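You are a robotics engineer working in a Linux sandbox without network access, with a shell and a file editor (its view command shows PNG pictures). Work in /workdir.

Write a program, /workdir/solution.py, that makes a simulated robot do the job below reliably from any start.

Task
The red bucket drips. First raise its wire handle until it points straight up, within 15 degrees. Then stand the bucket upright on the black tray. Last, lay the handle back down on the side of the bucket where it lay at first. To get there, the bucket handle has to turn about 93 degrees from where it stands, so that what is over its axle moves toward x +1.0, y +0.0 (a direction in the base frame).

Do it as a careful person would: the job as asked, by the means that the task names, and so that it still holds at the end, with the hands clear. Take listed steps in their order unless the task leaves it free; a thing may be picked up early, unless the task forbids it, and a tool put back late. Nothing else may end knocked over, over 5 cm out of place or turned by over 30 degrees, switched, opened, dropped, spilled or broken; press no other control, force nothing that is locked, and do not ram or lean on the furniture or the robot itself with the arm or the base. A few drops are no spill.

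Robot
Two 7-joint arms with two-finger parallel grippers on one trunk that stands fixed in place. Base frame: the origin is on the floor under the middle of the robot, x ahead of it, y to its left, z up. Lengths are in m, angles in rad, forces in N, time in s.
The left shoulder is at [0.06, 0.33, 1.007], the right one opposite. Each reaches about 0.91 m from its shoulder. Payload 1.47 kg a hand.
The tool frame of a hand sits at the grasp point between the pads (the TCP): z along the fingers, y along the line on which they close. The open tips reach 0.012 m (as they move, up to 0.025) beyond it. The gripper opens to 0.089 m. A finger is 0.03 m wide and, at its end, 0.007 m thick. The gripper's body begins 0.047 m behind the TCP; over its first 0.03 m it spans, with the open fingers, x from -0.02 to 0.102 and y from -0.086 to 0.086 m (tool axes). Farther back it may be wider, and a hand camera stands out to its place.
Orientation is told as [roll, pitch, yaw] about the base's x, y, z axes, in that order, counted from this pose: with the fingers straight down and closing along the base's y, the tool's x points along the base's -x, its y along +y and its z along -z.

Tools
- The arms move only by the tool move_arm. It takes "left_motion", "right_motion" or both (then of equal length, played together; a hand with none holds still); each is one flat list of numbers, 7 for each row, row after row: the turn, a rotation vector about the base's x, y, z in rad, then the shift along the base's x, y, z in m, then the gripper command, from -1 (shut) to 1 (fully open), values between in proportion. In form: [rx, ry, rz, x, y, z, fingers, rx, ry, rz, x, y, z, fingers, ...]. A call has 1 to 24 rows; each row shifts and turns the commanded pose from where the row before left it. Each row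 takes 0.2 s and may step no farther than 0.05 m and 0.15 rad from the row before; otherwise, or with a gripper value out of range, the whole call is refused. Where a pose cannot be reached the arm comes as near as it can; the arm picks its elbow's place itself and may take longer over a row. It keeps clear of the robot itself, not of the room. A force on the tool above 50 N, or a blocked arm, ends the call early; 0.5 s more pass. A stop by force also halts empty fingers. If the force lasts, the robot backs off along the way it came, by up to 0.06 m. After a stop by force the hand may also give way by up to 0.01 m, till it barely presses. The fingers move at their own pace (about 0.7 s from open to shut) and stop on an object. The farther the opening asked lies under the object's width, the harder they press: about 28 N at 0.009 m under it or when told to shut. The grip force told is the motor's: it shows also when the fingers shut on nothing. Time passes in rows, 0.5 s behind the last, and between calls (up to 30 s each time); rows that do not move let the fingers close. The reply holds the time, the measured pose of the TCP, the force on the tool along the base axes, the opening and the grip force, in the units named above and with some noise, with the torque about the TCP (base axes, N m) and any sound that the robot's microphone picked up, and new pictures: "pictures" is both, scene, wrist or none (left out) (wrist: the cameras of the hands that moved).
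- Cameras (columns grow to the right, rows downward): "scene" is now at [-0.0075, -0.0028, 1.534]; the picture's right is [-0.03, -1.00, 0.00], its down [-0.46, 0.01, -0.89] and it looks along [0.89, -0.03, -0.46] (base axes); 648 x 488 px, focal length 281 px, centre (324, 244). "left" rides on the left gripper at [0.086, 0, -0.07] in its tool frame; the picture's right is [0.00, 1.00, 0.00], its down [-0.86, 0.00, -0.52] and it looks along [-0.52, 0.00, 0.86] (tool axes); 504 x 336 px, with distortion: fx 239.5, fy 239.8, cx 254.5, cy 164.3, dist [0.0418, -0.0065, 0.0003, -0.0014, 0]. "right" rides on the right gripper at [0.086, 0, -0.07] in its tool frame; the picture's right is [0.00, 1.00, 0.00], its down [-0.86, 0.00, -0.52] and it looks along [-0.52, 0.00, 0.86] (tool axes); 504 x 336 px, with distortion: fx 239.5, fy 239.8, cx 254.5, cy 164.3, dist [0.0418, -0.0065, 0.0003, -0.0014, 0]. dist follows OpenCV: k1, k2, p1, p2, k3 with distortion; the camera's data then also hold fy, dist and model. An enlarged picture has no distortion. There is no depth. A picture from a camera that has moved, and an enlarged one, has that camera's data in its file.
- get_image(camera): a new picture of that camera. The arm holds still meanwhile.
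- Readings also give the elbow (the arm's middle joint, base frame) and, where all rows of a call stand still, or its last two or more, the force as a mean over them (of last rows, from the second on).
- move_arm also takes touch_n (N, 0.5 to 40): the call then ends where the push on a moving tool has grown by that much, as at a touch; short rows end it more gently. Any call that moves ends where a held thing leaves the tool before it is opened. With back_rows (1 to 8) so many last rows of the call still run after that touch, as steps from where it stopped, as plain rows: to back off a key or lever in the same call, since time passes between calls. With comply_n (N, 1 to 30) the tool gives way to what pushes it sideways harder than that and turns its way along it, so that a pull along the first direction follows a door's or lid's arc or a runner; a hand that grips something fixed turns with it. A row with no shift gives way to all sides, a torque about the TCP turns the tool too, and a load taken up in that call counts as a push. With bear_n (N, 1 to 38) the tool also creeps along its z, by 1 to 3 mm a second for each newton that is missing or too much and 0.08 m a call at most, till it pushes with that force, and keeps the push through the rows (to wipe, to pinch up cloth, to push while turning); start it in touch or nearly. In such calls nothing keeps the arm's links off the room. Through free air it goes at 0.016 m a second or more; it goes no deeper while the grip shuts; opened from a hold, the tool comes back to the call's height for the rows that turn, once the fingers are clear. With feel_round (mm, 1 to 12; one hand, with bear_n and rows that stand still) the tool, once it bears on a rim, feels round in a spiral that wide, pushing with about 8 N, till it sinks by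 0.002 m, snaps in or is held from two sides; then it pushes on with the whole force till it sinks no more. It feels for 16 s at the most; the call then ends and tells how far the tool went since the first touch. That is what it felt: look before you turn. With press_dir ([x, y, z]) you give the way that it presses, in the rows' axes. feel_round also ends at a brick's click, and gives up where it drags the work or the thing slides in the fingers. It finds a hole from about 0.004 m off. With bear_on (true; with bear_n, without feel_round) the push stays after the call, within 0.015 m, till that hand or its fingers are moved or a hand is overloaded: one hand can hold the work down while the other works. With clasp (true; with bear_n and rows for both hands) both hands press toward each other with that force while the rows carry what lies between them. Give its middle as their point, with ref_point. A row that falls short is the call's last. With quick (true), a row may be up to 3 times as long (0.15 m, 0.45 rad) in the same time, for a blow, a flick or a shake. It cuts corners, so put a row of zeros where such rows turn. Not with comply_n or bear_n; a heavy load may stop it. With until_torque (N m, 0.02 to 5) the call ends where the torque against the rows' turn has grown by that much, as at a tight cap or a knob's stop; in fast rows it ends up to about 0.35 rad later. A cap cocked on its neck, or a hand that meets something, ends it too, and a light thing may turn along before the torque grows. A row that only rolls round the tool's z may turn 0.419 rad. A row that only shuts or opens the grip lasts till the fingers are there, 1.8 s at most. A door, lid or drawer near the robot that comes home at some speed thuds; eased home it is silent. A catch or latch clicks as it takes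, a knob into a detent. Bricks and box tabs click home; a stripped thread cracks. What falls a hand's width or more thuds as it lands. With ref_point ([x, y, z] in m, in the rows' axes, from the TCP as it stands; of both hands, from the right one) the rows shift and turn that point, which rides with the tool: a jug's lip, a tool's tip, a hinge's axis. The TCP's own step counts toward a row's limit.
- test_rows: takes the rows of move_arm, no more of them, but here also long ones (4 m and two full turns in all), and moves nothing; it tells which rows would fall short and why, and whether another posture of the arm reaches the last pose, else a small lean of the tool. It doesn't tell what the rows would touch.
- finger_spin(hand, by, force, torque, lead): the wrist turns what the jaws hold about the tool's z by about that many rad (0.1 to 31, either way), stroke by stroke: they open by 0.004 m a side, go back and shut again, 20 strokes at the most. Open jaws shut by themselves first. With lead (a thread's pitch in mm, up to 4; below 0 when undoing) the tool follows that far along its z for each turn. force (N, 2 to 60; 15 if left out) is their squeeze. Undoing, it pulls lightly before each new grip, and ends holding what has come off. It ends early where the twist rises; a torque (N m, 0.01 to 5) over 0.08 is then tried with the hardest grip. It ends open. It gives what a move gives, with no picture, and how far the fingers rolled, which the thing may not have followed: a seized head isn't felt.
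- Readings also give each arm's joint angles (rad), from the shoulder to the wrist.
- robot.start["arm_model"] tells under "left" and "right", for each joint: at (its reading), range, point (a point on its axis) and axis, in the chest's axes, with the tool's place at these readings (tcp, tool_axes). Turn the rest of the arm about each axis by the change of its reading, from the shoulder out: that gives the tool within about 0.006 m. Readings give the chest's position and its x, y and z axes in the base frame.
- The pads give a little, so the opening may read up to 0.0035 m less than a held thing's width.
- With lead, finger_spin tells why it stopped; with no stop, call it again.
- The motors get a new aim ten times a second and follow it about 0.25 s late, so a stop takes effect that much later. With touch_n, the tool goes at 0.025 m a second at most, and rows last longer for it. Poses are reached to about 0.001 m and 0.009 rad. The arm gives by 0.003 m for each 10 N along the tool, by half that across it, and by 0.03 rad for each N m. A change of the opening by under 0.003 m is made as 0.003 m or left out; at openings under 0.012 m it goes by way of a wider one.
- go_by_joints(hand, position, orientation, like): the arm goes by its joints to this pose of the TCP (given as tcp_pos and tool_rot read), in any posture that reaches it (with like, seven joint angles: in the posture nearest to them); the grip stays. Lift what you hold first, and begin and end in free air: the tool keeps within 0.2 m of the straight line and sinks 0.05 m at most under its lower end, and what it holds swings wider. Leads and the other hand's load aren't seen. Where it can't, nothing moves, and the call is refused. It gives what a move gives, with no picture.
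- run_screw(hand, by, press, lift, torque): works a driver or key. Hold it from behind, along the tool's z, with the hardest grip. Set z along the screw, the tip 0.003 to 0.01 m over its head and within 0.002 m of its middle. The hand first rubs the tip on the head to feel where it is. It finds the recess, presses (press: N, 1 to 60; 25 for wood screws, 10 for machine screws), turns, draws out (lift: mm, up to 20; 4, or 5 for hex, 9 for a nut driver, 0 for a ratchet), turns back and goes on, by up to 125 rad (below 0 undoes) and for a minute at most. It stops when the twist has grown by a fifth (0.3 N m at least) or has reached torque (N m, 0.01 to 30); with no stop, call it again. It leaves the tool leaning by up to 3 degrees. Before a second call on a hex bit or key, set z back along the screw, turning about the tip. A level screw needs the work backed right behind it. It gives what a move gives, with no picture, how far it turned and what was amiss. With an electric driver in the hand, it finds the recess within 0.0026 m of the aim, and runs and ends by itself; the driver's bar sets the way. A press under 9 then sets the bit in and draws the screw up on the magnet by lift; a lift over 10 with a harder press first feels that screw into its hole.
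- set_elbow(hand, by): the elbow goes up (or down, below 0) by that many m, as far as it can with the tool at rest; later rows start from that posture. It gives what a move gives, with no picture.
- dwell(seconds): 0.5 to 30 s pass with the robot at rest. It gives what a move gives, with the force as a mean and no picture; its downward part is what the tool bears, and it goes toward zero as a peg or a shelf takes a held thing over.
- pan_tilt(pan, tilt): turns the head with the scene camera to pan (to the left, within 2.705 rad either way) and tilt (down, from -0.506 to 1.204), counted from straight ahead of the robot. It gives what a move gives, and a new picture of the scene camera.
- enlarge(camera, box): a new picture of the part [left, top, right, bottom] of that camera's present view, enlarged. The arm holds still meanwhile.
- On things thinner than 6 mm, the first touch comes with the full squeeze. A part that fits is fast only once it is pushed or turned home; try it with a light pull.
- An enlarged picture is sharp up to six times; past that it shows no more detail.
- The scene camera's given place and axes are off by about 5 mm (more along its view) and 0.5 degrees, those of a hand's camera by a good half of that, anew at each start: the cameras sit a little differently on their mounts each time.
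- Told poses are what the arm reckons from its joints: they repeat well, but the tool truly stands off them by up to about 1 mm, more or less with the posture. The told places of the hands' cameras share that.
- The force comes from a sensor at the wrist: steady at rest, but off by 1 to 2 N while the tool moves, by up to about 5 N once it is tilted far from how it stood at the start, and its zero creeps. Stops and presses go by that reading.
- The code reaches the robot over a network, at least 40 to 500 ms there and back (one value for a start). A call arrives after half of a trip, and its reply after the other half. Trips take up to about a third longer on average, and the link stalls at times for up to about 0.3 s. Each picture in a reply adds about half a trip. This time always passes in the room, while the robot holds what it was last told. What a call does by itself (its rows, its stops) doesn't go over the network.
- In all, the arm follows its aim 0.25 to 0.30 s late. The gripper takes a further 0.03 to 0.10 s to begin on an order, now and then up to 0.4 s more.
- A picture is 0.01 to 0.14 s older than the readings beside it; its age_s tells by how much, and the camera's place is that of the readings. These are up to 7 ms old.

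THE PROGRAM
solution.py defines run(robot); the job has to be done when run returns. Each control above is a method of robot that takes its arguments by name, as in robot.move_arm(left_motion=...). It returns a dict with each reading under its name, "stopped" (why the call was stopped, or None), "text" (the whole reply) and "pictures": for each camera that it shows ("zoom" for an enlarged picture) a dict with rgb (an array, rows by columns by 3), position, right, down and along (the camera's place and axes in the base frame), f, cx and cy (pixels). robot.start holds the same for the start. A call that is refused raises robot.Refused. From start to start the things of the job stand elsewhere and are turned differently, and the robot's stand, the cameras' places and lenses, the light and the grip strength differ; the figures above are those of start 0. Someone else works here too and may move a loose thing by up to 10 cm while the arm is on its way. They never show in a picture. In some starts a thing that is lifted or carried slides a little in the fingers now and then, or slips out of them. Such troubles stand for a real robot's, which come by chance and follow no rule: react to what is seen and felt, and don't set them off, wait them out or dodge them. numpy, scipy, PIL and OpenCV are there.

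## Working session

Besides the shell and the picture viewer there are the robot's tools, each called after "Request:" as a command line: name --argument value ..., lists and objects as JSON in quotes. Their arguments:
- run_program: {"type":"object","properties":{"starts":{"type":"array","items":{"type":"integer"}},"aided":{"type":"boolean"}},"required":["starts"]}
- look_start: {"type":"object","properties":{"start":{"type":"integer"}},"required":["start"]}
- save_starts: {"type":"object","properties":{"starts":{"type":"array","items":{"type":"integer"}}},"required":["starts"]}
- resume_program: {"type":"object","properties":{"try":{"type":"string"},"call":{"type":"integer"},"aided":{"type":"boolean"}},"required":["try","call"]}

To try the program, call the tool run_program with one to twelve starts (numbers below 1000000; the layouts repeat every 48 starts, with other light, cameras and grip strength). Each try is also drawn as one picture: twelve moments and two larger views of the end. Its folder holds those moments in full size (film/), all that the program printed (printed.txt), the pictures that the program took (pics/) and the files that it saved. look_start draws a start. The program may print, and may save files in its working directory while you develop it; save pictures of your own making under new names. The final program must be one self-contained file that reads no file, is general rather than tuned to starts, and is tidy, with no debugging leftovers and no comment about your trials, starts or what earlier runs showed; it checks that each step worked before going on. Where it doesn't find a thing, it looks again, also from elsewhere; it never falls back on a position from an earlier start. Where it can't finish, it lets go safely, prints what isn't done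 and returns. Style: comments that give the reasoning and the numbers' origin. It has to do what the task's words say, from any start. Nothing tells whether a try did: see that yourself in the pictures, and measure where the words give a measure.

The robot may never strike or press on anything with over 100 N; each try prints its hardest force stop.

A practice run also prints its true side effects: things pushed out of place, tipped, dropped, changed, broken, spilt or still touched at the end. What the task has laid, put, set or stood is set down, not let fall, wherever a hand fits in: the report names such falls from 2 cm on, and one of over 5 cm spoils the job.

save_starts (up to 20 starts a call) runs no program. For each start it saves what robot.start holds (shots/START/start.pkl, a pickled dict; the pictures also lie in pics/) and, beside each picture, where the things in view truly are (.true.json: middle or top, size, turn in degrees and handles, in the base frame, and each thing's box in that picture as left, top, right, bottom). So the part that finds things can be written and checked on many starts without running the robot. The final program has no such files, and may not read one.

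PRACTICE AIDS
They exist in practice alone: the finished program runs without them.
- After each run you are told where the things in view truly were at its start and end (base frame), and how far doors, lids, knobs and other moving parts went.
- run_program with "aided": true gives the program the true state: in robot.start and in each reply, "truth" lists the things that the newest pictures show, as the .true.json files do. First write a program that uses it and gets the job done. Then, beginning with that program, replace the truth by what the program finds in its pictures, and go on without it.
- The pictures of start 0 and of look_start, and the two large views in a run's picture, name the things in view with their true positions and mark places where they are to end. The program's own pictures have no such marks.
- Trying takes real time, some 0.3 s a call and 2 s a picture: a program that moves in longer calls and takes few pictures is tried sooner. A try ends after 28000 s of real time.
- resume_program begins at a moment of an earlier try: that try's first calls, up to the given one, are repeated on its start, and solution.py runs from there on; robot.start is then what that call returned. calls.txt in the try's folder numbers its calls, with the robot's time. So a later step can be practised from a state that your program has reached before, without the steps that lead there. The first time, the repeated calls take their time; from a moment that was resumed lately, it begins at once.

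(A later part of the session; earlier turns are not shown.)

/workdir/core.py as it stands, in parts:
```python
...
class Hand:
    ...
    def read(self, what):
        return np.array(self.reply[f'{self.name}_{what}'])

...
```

```bash
cd /workdir && cp core.py core_v5.py && python3 - <<'E'
import ast,re
src=open('core.py').read(); t=ast.parse(src)
names=set()
for n in ast.walk(t):
    if isinstance(n,(ast.FunctionDef,ast.ClassDef)): names.add(n.name)
    if isinstance(n,ast.Name) and isinstance(n.ctx,ast.Store): names.add(n.id)
    if isinstance(n,ast.Attribute) and isinstance(n.ctx,ast.Store): names.add(n.attr)
print('used once:',[k for k in names if len(re.findall(r'\b'+k+r'\b',src))<2])
E
grep -nE 'truth|open\(|pickle|trial|[Ss]tart [0-9]|earlier run' core.py; awk 'length>120' core.py; sed -n '/^class Job/,$p' core.py | sed -n '50,200p'; cp core.py solution.py
```

```text
used once: []
296:        def along_normals(trial):
298:                              for line, part in zip(lines, shape(trial))])
        bucket = bucket.swung(LYING)
        hand.opening = SLACK
        hand.move(hand.overhead(hand.at(bucket, bucket.grip(), 0.09)))
        for distance in (0.09, 0.05):  # the first leaves room for the head camera's error
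            hand.move(hand.at(bucket, bucket.grip(), distance))
            bucket = hand.look(bucket).swung(LYING)
        hand.move(*hand.past_rim(bucket), hand.cradling(bucket, OVER_RIM, 0)[0], step=0.006, turn=0.05)
        bucket = hand.look(bucket.swung(OVER_RIM))
        # Near the top 0.001 of height makes a degree, so do the last few degrees by sight.
        nearly = bucket.plumb + rad(6)
        hand.move(*hand.cradling(bucket, OVER_RIM, nearly), step=0.015)
        bucket = hand.look(bucket.swung(nearly))
        turn = spin(*bucket.axes[:, 1] * (bucket.swing - bucket.plumb - UPRIGHT))
        place, axes = hand.aim
        hand.move((bucket.axle + turn @ (place - bucket.axle), turn @ axes), step=0.004)

    def carry_and_lay(self, hand, bucket):
        """Stand the bucket on the tray and go straight on to lay the handle down: over a bucket
        on the tray's narrow rims, a handle left alone might creep and fall to the far side."""
        bucket = self.carry(hand, bucket, self.travel_to_tray)
        if not hand.on_pads():
            raise Setback('the grip has slid behind the pads')
        seen = self.find_at_tray(TRAY_HEIGHT)
        if not stands_on(seen, self.tray):
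            raise Setback('the bucket has not come to stand on the tray')
        print('The bucket stands on the tray.')
        self.left_to_do = STEPS[2:]
        # Only the head sees how the bucket leans; the hand knows better where it is.
        bucket = hand.look(Bucket(np.r_[bucket.state[:4], seen.state[4:6], seen.plumb + UPRIGHT]))
        hand.jaws(SLACK)
        self.lay_handle(hand, bucket)

    def bring_within_reach(self, hand, bucket):
        """Carry the bucket toward the tray, for the other hand to go on from. 0.06 gains that
        hand some 0.04 and still ends short of the tray's rim."""
        way = (self.tray[:3] - bucket.axle) * [1, 1, 0]
        self.carry(hand, bucket, lambda hand, _: hand.shift(0.06 * way / np.linalg.norm(way), step=0.018))

    def carry(self, hand, bucket, travel):
        """Lift the bucket by its raised handle, travel with it and set it down, still holding on.
        Gives the bucket where it should be by then."""
        # To reach across, the fingers point away from the shoulder, as far as the pads still
        # cover the grip. They tilt up a little, so that a slipping grip rolls inward, not out.
        x, y = bucket.axle[:2] - hand.shoulder
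        stance = dict(pitch=rad(-5), skew=np.clip(np.arctan2(y, x) - bucket.yaw, rad(-35), rad(35)))
        hand.opening = WIDE
        hand.move(hand.at(bucket, bucket.grip(), 0.08, **stance))
        hand.lower_elbow(COUNTER_Z + 0.15)
        bucket = hand.look(bucket)
        hand.move(hand.at(bucket, bucket.grip(), 0.005, **stance), step=0.012)
        hand.jaws(0)
        # After a slip it may stand or lean on the tray's rim. The pinch would keep that lean, and
        # the bucket would lurch when let go; so right it in the air.
        hanging = bucket.hanging()
        aloft = hand.at(hanging, hanging.grip(), 0.005, **stance)
        try:
            hand.move((hand.aim[0] + LIFT * UP, hand.aim[1]), aloft, step=0.005)
            travel(hand, hand.look(hanging))
        finally:
            if hand.holding():
                self.set_down(hand, aloft[0][2] - LIFT)
        return hanging.shifted(hand.aim[0] - aloft[0])

    def travel_to_tray(self, hand, bucket):
        # Keep 0.03 nearer to the robot than either end, clear of the things at the back.
        way = spot_on(self.tray, bucket, self.dome) - bucket.axle
        lane = min(way[0], 0) - 0.03
        place, axes = hand.aim
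        hand.move(*[(place + [lane, share * way[1], 0], axes) for share in (0.1, 1)], step=0.018)
        # The rest goes by sight: the tray may have been moved, or the grip have slid.
        for _ in range(4):
            seen = self.find_at_tray(LIFT)
            way = (spot_on(self.tray, bucket, self.dome) - seen.axle) * [1, 1, 0]
            hand.shift(way, step=0.008)
            if np.linalg.norm(way) < 0.02:  # too short a shift to have gone wrong
                break

    def find_at_tray(self, lifted):
        """Find the held bucket, which is given back, and the tray as it lies now. Both are taken
        from the same camera, so that its error cancels."""
        def find(camera):
            bucket, _ = camera.find_body()
            self.tray = camera.find_tray(bucket, lifted, self.tray)
            return bucket

        return self.with_head(find)

    def set_down(self, hand, counter_level):
        """Lower the bucket till most of its weight is off the hand, at most to the counter.
        The arm yields 0.0015 for 10 N across the tool, which sets the size of the steps."""
        load = hand.load()
        hand.shift(-0.005 * UP, step=0.003)
        while hand.load() > load - 0.7 * WEIGHT and hand.aim[0][2] > counter_level:
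            hand.shift(-0.0015 * UP)

    def reach_and_lay(self, hand, bucket):
        """For a bucket that a setback has left on the tray with its handle up."""
        hand.opening = WIDE
        hand.move(hand.at(bucket, bucket.grip(), 0.07, pitch=CRADLE))
        self.lay_handle(hand, hand.look(bucket))

    def lay_handle(self, hand, bucket):
        # Tilted down, the upper fingertip reaches behind the grip. Drawn straight back, it tips
        # the handle over its balance and onto the lower pad, which is at 18 degrees.
        hand.move(hand.at(bucket, bucket.grip(), 0.003, 0.001, CRADLE), step=0.012)
        hand.jaws(SLACK)
        bucket = hand.look(bucket)
        tipped, *arc = hand.cradling(bucket, bucket.plumb + rad(18), OVER_RIM)
        hand.move(tipped, step=0.006)
        hand.move(*arc, step=0.015)
        bucket = hand.look(bucket.swung(OVER_RIM))
        hand.move(*hand.past_rim(bucket)[:0:-1], step=0.006, turn=0.05)
        # The lower finger sinks away as the jaws open, and leaves the handle on its stop.
        hand.opening = WIDE
        hand.move(hand.at(bucket, bucket.grip(LYING), 0.022), step=0.004)

    def withdraw(self, hand, bucket):
        """Let go and park. Each part is tried even if the one before was cut short."""
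        for part in (lambda: hand.let_go(bucket), lambda: hand.back_out(bucket), hand.park):
            try:
                part()
            except Setback as setback:
                print(f'While letting go, {setback}.')

    def next_trip(self, bucket):
        """The trip that is due and the hand for it, or None if all is done."""
        nearer = self.left if bucket.axle[1] > 0 else self.right
        standing, placed = abs(bucket.swing - bucket.plumb) < STANDING, stands_on(bucket, self.tray)
        print(f'The handle is at {np.degrees(bucket.swing):.0f} degrees; the bucket leans by '
              f'{np.degrees(bucket.tilt):.0f} and is {"on" if placed else "off"} the tray.')
        if not standing:
            self.left_to_do = () if placed else STEPS
            return None if placed else (self.raise_handle, nearer)
        self.left_to_do = STEPS[2:] if placed else STEPS[1:]
        # A bucket that a slip has left well off its spot is placed anew while the handle is up.
        if placed and np.linalg.norm((spot_on(self.tray, bucket, self.dome) - bucket.foot)[:2]) < 0.025:
            return self.reach_and_lay, nearer
        hand = self.left if self.tray[1] > 0 else self.right
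        if np.linalg.norm(bucket.axle[:2] - hand.shoulder) > REACH:
            return self.bring_within_reach, nearer
        return self.carry_and_lay, hand

    def do(self):
        """Tells if the job got done. A Setback out of here leaves both hands free."""
        for hand in (self.left, self.right):
            hand.unfold()
            hand.park()
        for _ in range(10):  # two trips and the last look, and the rest for setbacks
            bucket = self.survey()
            due = self.next_trip(bucket)
            if due is None:
```

```bash
cd /workdir && sed -i 's/def along_normals(trial):/def along_normals(moved):/; s/zip(lines, shape(trial))/zip(lines, shape(moved))/' core.py && cp core.py solution.py && python3 -c "import solution" && md5sum solution.py
```

```text
096c2ca346e4c0815207dfa0033756e0  solution.py
```

Request:
run_program --starts '[3000,3001,3002,3003,3004,3005,3006,3007,3008,3009,3010,3011]'

```text
start 3000: the program ran to its end; ended at 122 s after 97 calls; force stops 0; side effects: none; picture: runs/033_start3000/film.png
truly, at the start (base frame, m): bucket handle middle [0.547, -0.15, 1.186], turned to 93.0 degrees (shut 93.0, open -93.0); bucket middle [0.68, -0.15, 1.08], turned -90.0 degrees; serving tray middle [0.657, 0.255, 0.955], turned 99.0 degrees; igniter button middle [0.545, -0.312, 0.887], slid to -0.0 (shut 0.0, open 0.004)
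truly, at the end (base frame, m): bucket handle middle [0.531, 0.23, 1.188], turned to 93.0 degrees (shut 93.0, open -93.0); bucket middle [0.669, 0.23, 1.09], turned -91.0 degrees; serving tray middle [0.657, 0.255, 0.955], turned 99.0 degrees
truly, parts that move: bucket handle turns from 93 (shut) to -93 (open) degrees: 93 at the start, -5.6 to 93 on the way, 93 at the end; igniter button slides from 0 (shut) to 4 (open) mm: -0 at the start, -0 to -0 on the way, -0 at the end; fifth wall cupboard door turns from 0 (shut) to 100 (open) degrees: 0 at the start, 0 to 0 on the way, 0 at the end; right counter drawer slides from 0 (shut) to 328 (open) mm: 0 at the start, 0 to 0 on the way, 0 at the end; salt box lid turns from 0 (shut) to 85 (open) degrees: -0 at the start, -0 to -0 on the way, -0 at the end; counter bin lid turns from 0 (shut) to 80 (open) degrees: -0 at the start, -0 to -0 on the way, -0 at the end; fourth wall cupboard door turns from 0 (shut) to 100 (open) degrees: 0 at the start, 0 to 0 on the way, 0 at the end; spray bottle trigger turns from 0 (shut) to 20 (open) degrees: -0 at the start, -0 to -0 on the way, -0 at the end
The handle is at 93 degrees; the bucket leans by 0 and is off the tray.
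The handle is at 2 degrees; the bucket leans by 0 and is off the tray.
The bucket stands on the tray.
The handle is at 93 degrees; the bucket leans by 3 and is on the tray.
Done.

start 3001: the program ran to its end; ended at 127 s after 93 calls; force stops 0; side effects: none; picture: runs/033_start3001/film.png
truly, at the start (base frame, m): bucket handle middle [0.547, -0.1, 1.186], turned to 93.0 degrees (shut 93.0, open -93.0); bucket middle [0.68, -0.1, 1.08], turned -90.0 degrees; serving tray middle [0.642, 0.267, 0.955], turned -93.0 degrees
truly, at the end (base frame, m): bucket handle middle [0.512, 0.27, 1.2], turned to 93.0 degrees (shut 93.0, open -93.0); bucket middle [0.644, 0.271, 1.094], turned -90.0 degrees; serving tray middle [0.642, 0.267, 0.955], turned -93.0 degrees; fourth wall cupboard door middle [0.775, 0.345, 1.592], turned to 0.0 degrees (shut 0.0, open 100.0)
truly, parts that move: bucket handle turns from 93 (shut) to -93 (open) degrees: 93 at the start, 0.9 to 93 on the way, 93 at the end; fourth wall cupboard door turns from 0 (shut) to 100 (open) degrees: 0 at the start, 0 to 0 on the way, 0 at the end; fifth wall cupboard door turns from 0 (shut) to 100 (open) degrees: 0 at the start, 0 to 0 on the way, 0 at the end; igniter button slides from 0 (shut) to 4 (open) mm: -0 at the start, -0 to -0 on the way, -0 at the end; right counter drawer slides from 0 (shut) to 328 (open) mm: 0 at the start, 0 to 0 on the way, 0 at the end; salt box lid turns from 0 (shut) to 85 (open) degrees: -0 at the start, -0 to -0 on the way, -0 at the end; counter bin lid turns from 0 (shut) to 80 (open) degrees: -0 at the start, -0 to -0 on the way, -0 at the end
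The handle is at 93 degrees; the bucket leans by 0 and is off the tray.
The handle is at 2 degrees; the bucket leans by 0 and is off the tray.
The bucket stands on the tray.
The handle is at 93 degrees; the bucket leans by 0 and is on the tray.
Done.

start 3002: the program ran to its end; ended at 134 s after 98 calls; force stops 0; side effects: none; picture: runs/033_start3002/film.png
truly, at the start (base frame, m): bucket handle middle [0.547, -0.1, 1.186], turned to 93.0 degrees (shut 93.0, open -93.0); bucket middle [0.68, -0.1, 1.08], turned -90.0 degrees; serving tray middle [0.668, 0.354, 0.955], turned 84.0 degrees
truly, at the end (base frame, m): bucket handle middle [0.523, 0.361, 1.203], turned to 93.0 degrees (shut 93.0, open -93.0); bucket middle [0.65, 0.36, 1.09], turned -91.0 degrees; serving tray middle [0.667, 0.354, 0.955], turned 84.0 degrees; fourth wall cupboard door middle [0.775, 0.345, 1.592], turned to 0.0 degrees (shut 0.0, open 100.0)
truly, parts that move: bucket handle turns from 93 (shut) to -93 (open) degrees: 93 at the start, 1.6 to 93 on the way, 93 at the end; fourth wall cupboard door turns from 0 (shut) to 100 (open) degrees: 0 at the start, 0 to 0 on the way, 0 at the end; fifth wall cupboard door turns from 0 (shut) to 100 (open) degrees: 0 at the start, 0 to 0 on the way, 0 at the end; igniter button slides from 0 (shut) to 4 (open) mm: -0 at the start, -0 to -0 on the way, -0 at the end; right counter drawer slides from 0 (shut) to 328 (open) mm: 0 at the start, 0 to 0 on the way, 0 at the end; salt box lid turns from 0 (shut) to 85 (open) degrees: -0 at the start, -0 to -0 on the way, -0 at the end; counter bin lid turns from 0 (shut) to 80 (open) degrees: -0 at the start, -0 to -0 on the way, -0 at the end; spray bottle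 trigger turns from 0 (shut) to 20 (open) degrees: -0 at the start, -0 to -0 on the way, -0 at the end
The handle is at 93 degrees; the bucket leans by 0 and is off the tray.
The handle is at 2 degrees; the bucket leans by 1 and is off the tray.
The bucket stands on the tray.
The handle is at 93 degrees; the bucket leans by 3 and is on the tray.
Done.

start 3003: the program ran to its end; ended at 148 s after 94 calls; force stops 0; side effects: none; picture: runs/033_start3003/film.png
truly, at the start (base frame, m): bucket handle middle [0.547, -0.2, 1.186], turned to 93.0 degrees (shut 93.0, open -93.0); bucket middle [0.68, -0.2, 1.08], turned -90.0 degrees; serving tray middle [0.644, 0.097, 0.955], turned -94.0 degrees; igniter button middle [0.545, -0.362, 0.887], slid to -0.0 (shut 0.0, open 0.004); flowered tea towel loop middle [0.551, 0.47, 0.868], turned -90.0 degrees
truly, at the end (base frame, m): bucket handle middle [0.512, 0.097, 1.2], turned to 93.0 degrees (shut 93.0, open -93.0); bucket middle [0.644, 0.096, 1.094], turned -90.0 degrees; serving tray middle [0.644, 0.097, 0.955], turned -94.0 degrees
truly, parts that move: bucket handle turns from 93 (shut) to -93 (open) degrees: 93 at the start, 1.6 to 93 on the way, 93 at the end; igniter button slides from 0 (shut) to 4 (open) mm: -0 at the start, -0 to -0 on the way, -0 at the end; fifth wall cupboard door turns from 0 (shut) to 100 (open) degrees: 0 at the start, 0 to 0 on the way, 0 at the end; right counter drawer slides from 0 (shut) to 328 (open) mm: 0 at the start, 0 to 0 on the way, 0 at the end; salt box lid turns from 0 (shut) to 85 (open) degrees: -0 at the start, -0 to -0 on the way, -0 at the end; counter bin lid turns from 0 (shut) to 80 (open) degrees: -0 at the start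, -0 to -0 on the way, -0 at the end; fourth wall cupboard door turns from 0 (shut) to 100 (open) degrees: 0 at the start, 0 to 0 on the way, 0 at the end
The handle is at 93 degrees; the bucket leans by 0 and is off the tray.
The handle is at 2 degrees; the bucket leans by 0 and is off the tray.
The bucket stands on the tray.
The handle is at 93 degrees; the bucket leans by 0 and is on the tray.
Done.

start 3004: the program ran to its end; ended at 120 s after 95 calls; force stops 0; side effects: none; picture: runs/033_start3004/film.png
truly, at the start (base frame, m): bucket handle middle [0.547, -0.2, 1.186], turned to 93.0 degrees (shut 93.0, open -93.0); bucket middle [0.68, -0.2, 1.08], turned -90.0 degrees; serving tray middle [0.65, 0.25, 0.955], turned -90.0 degrees; igniter button middle [0.545, -0.362, 0.887], slid to -0.0 (shut 0.0, open 0.004); flowered tea towel loop middle [0.551, 0.47, 0.868], turned -90.0 degrees
truly, at the end (base frame, m): bucket handle middle [0.52, 0.249, 1.2], turned to 93.0 degrees (shut 93.0, open -93.0); bucket middle [0.652, 0.25, 1.094], turned -90.0 degrees; serving tray middle [0.65, 0.25, 0.955], turned -90.0 degrees
truly, parts that move: bucket handle turns from 93 (shut) to -93 (open) degrees: 93 at the start, -1.4 to 93 on the way, 93 at the end; igniter button slides from 0 (shut) to 4 (open) mm: -0 at the start, -0 to -0 on the way, -0 at the end; fifth wall cupboard door turns from 0 (shut) to 100 (open) degrees: 0 at the start, 0 to 0 on the way, 0 at the end; right counter drawer slides from 0 (shut) to 328 (open) mm: 0 at the start, 0 to 0 on the way, 0 at the end; salt box lid turns from 0 (shut) to 85 (open) degrees: -0 at the start, -0 to -0 on the way, -0 at the end; counter bin lid turns from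 0 (shut) to 80 (open) degrees: -0 at the start, -0 to -0 on the way, -0 at the end; fourth wall cupboard door turns from 0 (shut) to 100 (open) degrees: 0 at the start, 0 to 0 on the way, 0 at the end; spray bottle trigger turns from 0 (shut) to 20 (open) degrees: -0 at the start, -0 to -0 on the way, -0 at the end
The handle is at 93 degrees; the bucket leans by 0 and is off the tray.
The handle is at 3 degrees; the bucket leans by 1 and is off the tray.
The bucket stands on the tray.
The handle is at 93 degrees; the bucket leans by 0 and is on the tray.
Done.

start 3005: the program ran to its end; ended at 112 s after 92 calls; force stops 0; side effects: none; picture: runs/033_start3005/film.png
truly, at the start (base frame, m): bucket handle middle [0.496, -0.098, 1.186], turned to 93.0 degrees (shut 93.0, open -93.0); bucket middle [0.629, -0.093, 1.08], turned -88.0 degrees; serving tray middle [0.659, 0.215, 0.955], turned -90.0 degrees; bicycle tea towel middle [0.644, -0.44, 0.961], its own corners [[0.487, -0.262, 0.869], [0.487, -0.619, 0.867], [0.853, -0.615, 0.977], [0.855, -0.259, 0.977]], 85% lying open; butter dish middle [0.675, -0.415, 0.989], turned -65.0 degrees
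truly, at the end (base frame, m): bucket handle middle [0.525, 0.2, 1.2], turned to 93.0 degrees (shut 93.0, open -93.0); bucket middle [0.658, 0.204, 1.094], turned -88.0 degrees; serving tray middle [0.659, 0.215, 0.955], turned -90.0 degrees; fourth wall cupboard door middle [0.725, 0.345, 1.592], turned to 0.0 degrees (shut 0.0, open 100.0); counter bin lid middle [0.807, 0.345, 1.238], turned to -0.0 degrees (shut 0.0, open 80.0)
truly, parts that move: bucket handle turns from 93 (shut) to -93 (open) degrees: 93 at the start, 0.8 to 93 on the way, 93 at the end; fourth wall cupboard door turns from 0 (shut) to 100 (open) degrees: 0 at the start, 0 to 0 on the way, 0 at the end; counter bin lid turns from 0 (shut) to 80 (open) degrees: -0 at the start, -0 to -0 on the way, -0 at the end; fifth wall cupboard door turns from 0 (shut) to 100 (open) degrees: 0 at the start, 0 to 0 on the way, 0 at the end; igniter button slides from 0 (shut) to 4 (open) mm: -0 at the start, -0 to -0 on the way, -0 at the end; right counter drawer slides from 0 (shut) to 328 (open) mm: 0 at the start, 0 to 0 on the way, 0 at the end; salt box lid turns from 0 (shut) to 85 (open) degrees: -0 at the start, -0 to -0 on the way, -0 at the end; left counter drawer slides from 0 (shut) to 328 (open) mm: 0 at the start, 0 to 0 on the way, 0 at the end
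The handle is at 93 degrees; the bucket leans by 0 and is off the tray.
The handle is at 1 degrees; the bucket leans by 0 and is off the tray.
The bucket stands on the tray.
The handle is at 93 degrees; the bucket leans by 0 and is on the tray.
Done.

start 3006: the program ran to its end; ended at 125 s after 95 calls; force stops 0; side effects: none; picture: runs/033_start3006/film.png
truly, at the start (base frame, m): bucket handle middle [0.547, -0.1, 1.186], turned to 93.0 degrees (shut 93.0, open -93.0); bucket middle [0.68, -0.1, 1.08], turned -90.0 degrees; serving tray middle [0.679, 0.196, 0.955], turned -88.0 degrees
truly, at the end (base frame, m): bucket handle middle [0.548, 0.197, 1.2], turned to 93.0 degrees (shut 93.0, open -93.0); bucket middle [0.68, 0.197, 1.094], turned -90.0 degrees; serving tray middle [0.679, 0.196, 0.955], turned -88.0 degrees; fourth wall cupboard door middle [0.775, 0.345, 1.592], turned to 0.0 degrees (shut 0.0, open 100.0)
truly, parts that move: bucket handle turns from 93 (shut) to -93 (open) degrees: 93 at the start, 1.7 to 93 on the way, 93 at the end; fourth wall cupboard door turns from 0 (shut) to 100 (open) degrees: 0 at the start, 0 to 0 on the way, 0 at the end; fifth wall cupboard door turns from 0 (shut) to 100 (open) degrees: 0 at the start, 0 to 0 on the way, 0 at the end; igniter button slides from 0 (shut) to 4 (open) mm: -0 at the start, -0 to -0 on the way, -0 at the end; right counter drawer slides from 0 (shut) to 328 (open) mm: 0 at the start, 0 to 0 on the way, 0 at the end; salt box lid turns from 0 (shut) to 85 (open) degrees: -0 at the start, -0 to -0 on the way, -0 at the end; counter bin lid turns from 0 (shut) to 80 (open) degrees: -0 at the start, -0 to -0 on the way, -0 at the end
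The handle is at 93 degrees; the bucket leans by 1 and is off the tray.
The handle is at 3 degrees; the bucket leans by 1 and is off the tray.
The bucket stands on the tray.
The handle is at 93 degrees; the bucket leans by 1 and is on the tray.
Done.

start 3007: the program ran to its end; ended at 127 s after 96 calls; force stops 0; side effects: none; picture: runs/033_start3007/film.png
truly, at the start (base frame, m): bucket handle middle [0.497, -0.1, 1.186], turned to 93.0 degrees (shut 93.0, open -93.0); bucket middle [0.63, -0.1, 1.08], turned -90.0 degrees; serving tray middle [0.608, 0.325, 0.955], turned -71.0 degrees; igniter button middle [0.495, -0.262, 0.887], slid to -0.0 (shut 0.0, open 0.004); bicycle tea towel middle [0.644, -0.44, 0.961], its own corners [[0.487, -0.262, 0.869], [0.487, -0.619, 0.867], [0.853, -0.615, 0.977], [0.855, -0.259, 0.977]], 85% lying open; butter dish middle [0.675, -0.415, 0.989], turned -65.0 degrees
truly, at the end (base frame, m): bucket handle middle [0.473, 0.338, 1.2], turned to 93.0 degrees (shut 93.0, open -93.0); bucket middle [0.605, 0.337, 1.094], turned -90.0 degrees; serving tray middle [0.608, 0.325, 0.955], turned -71.0 degrees; fourth wall cupboard door middle [0.725, 0.345, 1.592], turned to 0.0 degrees (shut 0.0, open 100.0); counter bin lid middle [0.807, 0.345, 1.238], turned to -0.0 degrees (shut 0.0, open 80.0)
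truly, parts that move: bucket handle turns from 93 (shut) to -93 (open) degrees: 93 at the start, 0.4 to 93 on the way, 93 at the end; igniter button slides from 0 (shut) to 4 (open) mm: -0 at the start, -0 to -0 on the way, -0 at the end; fourth wall cupboard door turns from 0 (shut) to 100 (open) degrees: 0 at the start, 0 to 0 on the way, 0 at the end; counter bin lid turns from 0 (shut) to 80 (open) degrees: -0 at the start, -0 to -0 on the way, -0 at the end; fifth wall cupboard door turns from 0 (shut) to 100 (open) degrees: 0 at the start, 0 to 0 on the way, 0 at the end; right counter drawer slides from 0 (shut) to 328 (open) mm: 0 at the start, 0 to 0 on the way, 0 at the end; salt box lid turns from 0 (shut) to 85 (open) degrees: -0 at the start, -0 to -0 on the way, -0 at the end; spray bottle trigger turns from 0 (shut) to 20 (open) degrees: -0 at the start, -0 to -0 on the way, -0 at the end
The handle is at 93 degrees; the bucket leans by 1 and is off the tray.
The handle is at 2 degrees; the bucket leans by 1 and is off the tray.
The bucket stands on the tray.
The handle is at 93 degrees; the bucket leans by 0 and is on the tray.
Done.

start 3008: the program ran to its end; ended at 144 s after 99 calls; force stops 0; side effects: none; picture: runs/033_start3008/film.png
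truly, at the start (base frame, m): bucket handle middle [0.547, -0.15, 1.186], turned to 93.0 degrees (shut 93.0, open -93.0); bucket middle [0.68, -0.15, 1.08], turned -90.0 degrees; serving tray middle [0.671, 0.252, 0.955], turned -86.0 degrees; igniter button middle [0.545, -0.312, 0.887], slid to -0.0 (shut 0.0, open 0.004)
truly, at the end (base frame, m): bucket handle middle [0.522, 0.254, 1.203], turned to 93.0 degrees (shut 93.0, open -93.0); bucket middle [0.648, 0.252, 1.09], turned -90.0 degrees; serving tray middle [0.67, 0.252, 0.955], turned -86.0 degrees
truly, parts that move: bucket handle turns from 93 (shut) to -93 (open) degrees: 93 at the start, 2.5 to 93 on the way, 93 at the end; igniter button slides from 0 (shut) to 4 (open) mm: -0 at the start, -0 to -0 on the way, -0 at the end; fifth wall cupboard door turns from 0 (shut) to 100 (open) degrees: 0 at the start, 0 to 0 on the way, 0 at the end; right counter drawer slides from 0 (shut) to 328 (open) mm: 0 at the start, 0 to 0 on the way, 0 at the end; salt box lid turns from 0 (shut) to 85 (open) degrees: -0 at the start, -0 to -0 on the way, -0 at the end; counter bin lid turns from 0 (shut) to 80 (open) degrees: -0 at the start, -0 to -0 on the way, -0 at the end; fourth wall cupboard door turns from 0 (shut) to 100 (open) degrees: 0 at the start, 0 to 0 on the way, 0 at the end; left counter drawer slides from 0 (shut) to 328 (open) mm: 0 at the start, 0 to 0 on the way, 0 at the end
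The handle is at 93 degrees; the bucket leans by 0 and is off the tray.
The handle is at 3 degrees; the bucket leans by 0 and is off the tray.
The bucket stands on the tray.
The handle is at 93 degrees; the bucket leans by 3 and is on the tray.
Done.

start 3009: the program ran to its end; ended at 135 s after 92 calls; force stops 0; side effects: none; picture: runs/033_start3009/film.png
truly, at the start (base frame, m): bucket handle middle [0.547, -0.15, 1.186], turned to 93.0 degrees (shut 93.0, open -93.0); bucket middle [0.68, -0.15, 1.08], turned -90.0 degrees; serving tray middle [0.643, 0.204, 0.955], turned -94.0 degrees; igniter button middle [0.545, -0.312, 0.887], slid to -0.0 (shut 0.0, open 0.004)
truly, at the end (base frame, m): bucket handle middle [0.511, 0.201, 1.2], turned to 93.0 degrees (shut 93.0, open -93.0); bucket middle [0.644, 0.201, 1.094], turned -90.0 degrees; serving tray middle [0.643, 0.204, 0.955], turned -94.0 degrees
truly, parts that move: bucket handle turns from 93 (shut) to -93 (open) degrees: 93 at the start, 2.1 to 93 on the way, 93 at the end; igniter button slides from 0 (shut) to 4 (open) mm: -0 at the start, -0 to -0 on the way, -0 at the end; fifth wall cupboard door turns from 0 (shut) to 100 (open) degrees: 0 at the start, 0 to 0 on the way, 0 at the end; right counter drawer slides from 0 (shut) to 328 (open) mm: 0 at the start, 0 to 0 on the way, 0 at the end; salt box lid turns from 0 (shut) to 85 (open) degrees: -0 at the start, -0 to -0 on the way, -0 at the end; counter bin lid turns from 0 (shut) to 80 (open) degrees: -0 at the start, -0 to -0 on the way, -0 at the end; fourth wall cupboard door turns from 0 (shut) to 100 (open) degrees: 0 at the start, 0 to 0 on the way, 0 at the end
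The handle is at 93 degrees; the bucket leans by 0 and is off the tray.
The handle is at 3 degrees; the bucket leans by 1 and is off the tray.
The bucket stands on the tray.
The handle is at 93 degrees; the bucket leans by 1 and is on the tray.
Done.

start 3010: the program ran to its end; ended at 122 s after 92 calls; force stops 0; side effects: none; picture: runs/033_start3010/film.png
truly, at the start (base frame, m): bucket handle middle [0.497, -0.2, 1.186], turned to 93.0 degrees (shut 93.0, open -93.0); bucket middle [0.63, -0.2, 1.08], turned -90.0 degrees; serving tray middle [0.6, 0.112, 0.955], turned -81.0 degrees; igniter button middle [0.495, -0.362, 0.887], slid to -0.0 (shut 0.0, open 0.004); flowered tea towel loop middle [0.501, 0.47, 0.868], turned -90.0 degrees
truly, at the end (base frame, m): bucket handle middle [0.466, 0.111, 1.2], turned to 93.0 degrees (shut 93.0, open -93.0); bucket middle [0.599, 0.111, 1.094], turned -90.0 degrees; serving tray middle [0.6, 0.112, 0.955], turned -81.0 degrees; fourth wall cupboard door middle [0.725, 0.245, 1.592], turned to 0.0 degrees (shut 0.0, open 100.0)
truly, parts that move: bucket handle turns from 93 (shut) to -93 (open) degrees: 93 at the start, 1.6 to 93 on the way, 93 at the end; igniter button slides from 0 (shut) to 4 (open) mm: -0 at the start, -0 to -0 on the way, -0 at the end; fourth wall cupboard door turns from 0 (shut) to 100 (open) degrees: 0 at the start, 0 to 0 on the way, 0 at the end; fifth wall cupboard door turns from 0 (shut) to 100 (open) degrees: 0 at the start, 0 to 0 on the way, 0 at the end; right counter drawer slides from 0 (shut) to 328 (open) mm: 0 at the start, 0 to 0 on the way, 0 at the end; salt box lid turns from 0 (shut) to 85 (open) degrees: -0 at the start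, -0 to -0 on the way, -0 at the end; counter bin lid turns from 0 (shut) to 80 (open) degrees: -0 at the start, -0 to -0 on the way, -0 at the end
The handle is at 93 degrees; the bucket leans by 0 and is off the tray.
The handle is at 2 degrees; the bucket leans by 1 and is off the tray.
The bucket stands on the tray.
The handle is at 93 degrees; the bucket leans by 0 and is on the tray.
Done.

start 3011: the program ran to its end; ended at 164 s after 94 calls; force stops 0; side effects: none; picture: runs/033_start3011/film.png
truly, at the start (base frame, m): bucket handle middle [0.547, -0.2, 1.186], turned to 93.0 degrees (shut 93.0, open -93.0); bucket middle [0.68, -0.2, 1.08], turned -90.0 degrees; serving tray middle [0.669, 0.193, 0.955], turned -102.0 degrees; igniter button middle [0.545, -0.362, 0.887], slid to -0.0 (shut 0.0, open 0.004); flowered tea towel loop middle [0.551, 0.47, 0.868], turned -90.0 degrees
truly, at the end (base frame, m): bucket handle middle [0.53, 0.17, 1.2], turned to 93.0 degrees (shut 93.0, open -93.0); bucket middle [0.663, 0.17, 1.094], turned -90.0 degrees; serving tray middle [0.669, 0.193, 0.955], turned -102.0 degrees
truly, parts that move: bucket handle turns from 93 (shut) to -93 (open) degrees: 93 at the start, 1.5 to 93 on the way, 93 at the end; igniter button slides from 0 (shut) to 4 (open) mm: -0 at the start, -0 to -0 on the way, -0 at the end; fifth wall cupboard door turns from 0 (shut) to 100 (open) degrees: 0 at the start, 0 to 0 on the way, 0 at the end; right counter drawer slides from 0 (shut) to 328 (open) mm: 0 at the start, 0 to 0 on the way, 0 at the end; salt box lid turns from 0 (shut) to 85 (open) degrees: -0 at the start, -0 to -0 on the way, -0 at the end; counter bin lid turns from 0 (shut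) to 80 (open) degrees: -0 at the start, -0 to -0 on the way, -0 at the end; fourth wall cupboard door turns from 0 (shut) to 100 (open) degrees: 0 at the start, 0 to 0 on the way, 0 at the end; left counter drawer slides from 0 (shut) to 328 (open) mm: 0 at the start, 0 to 0 on the way, 0 at the end
The handle is at 93 degrees; the bucket leans by 0 and is off the tray.
The handle is at 3 degrees; the bucket leans by 0 and is off the tray.
The bucket stands on the tray.
The handle is at 93 degrees; the bucket leans by 0 and is on the tray.
Done.
```

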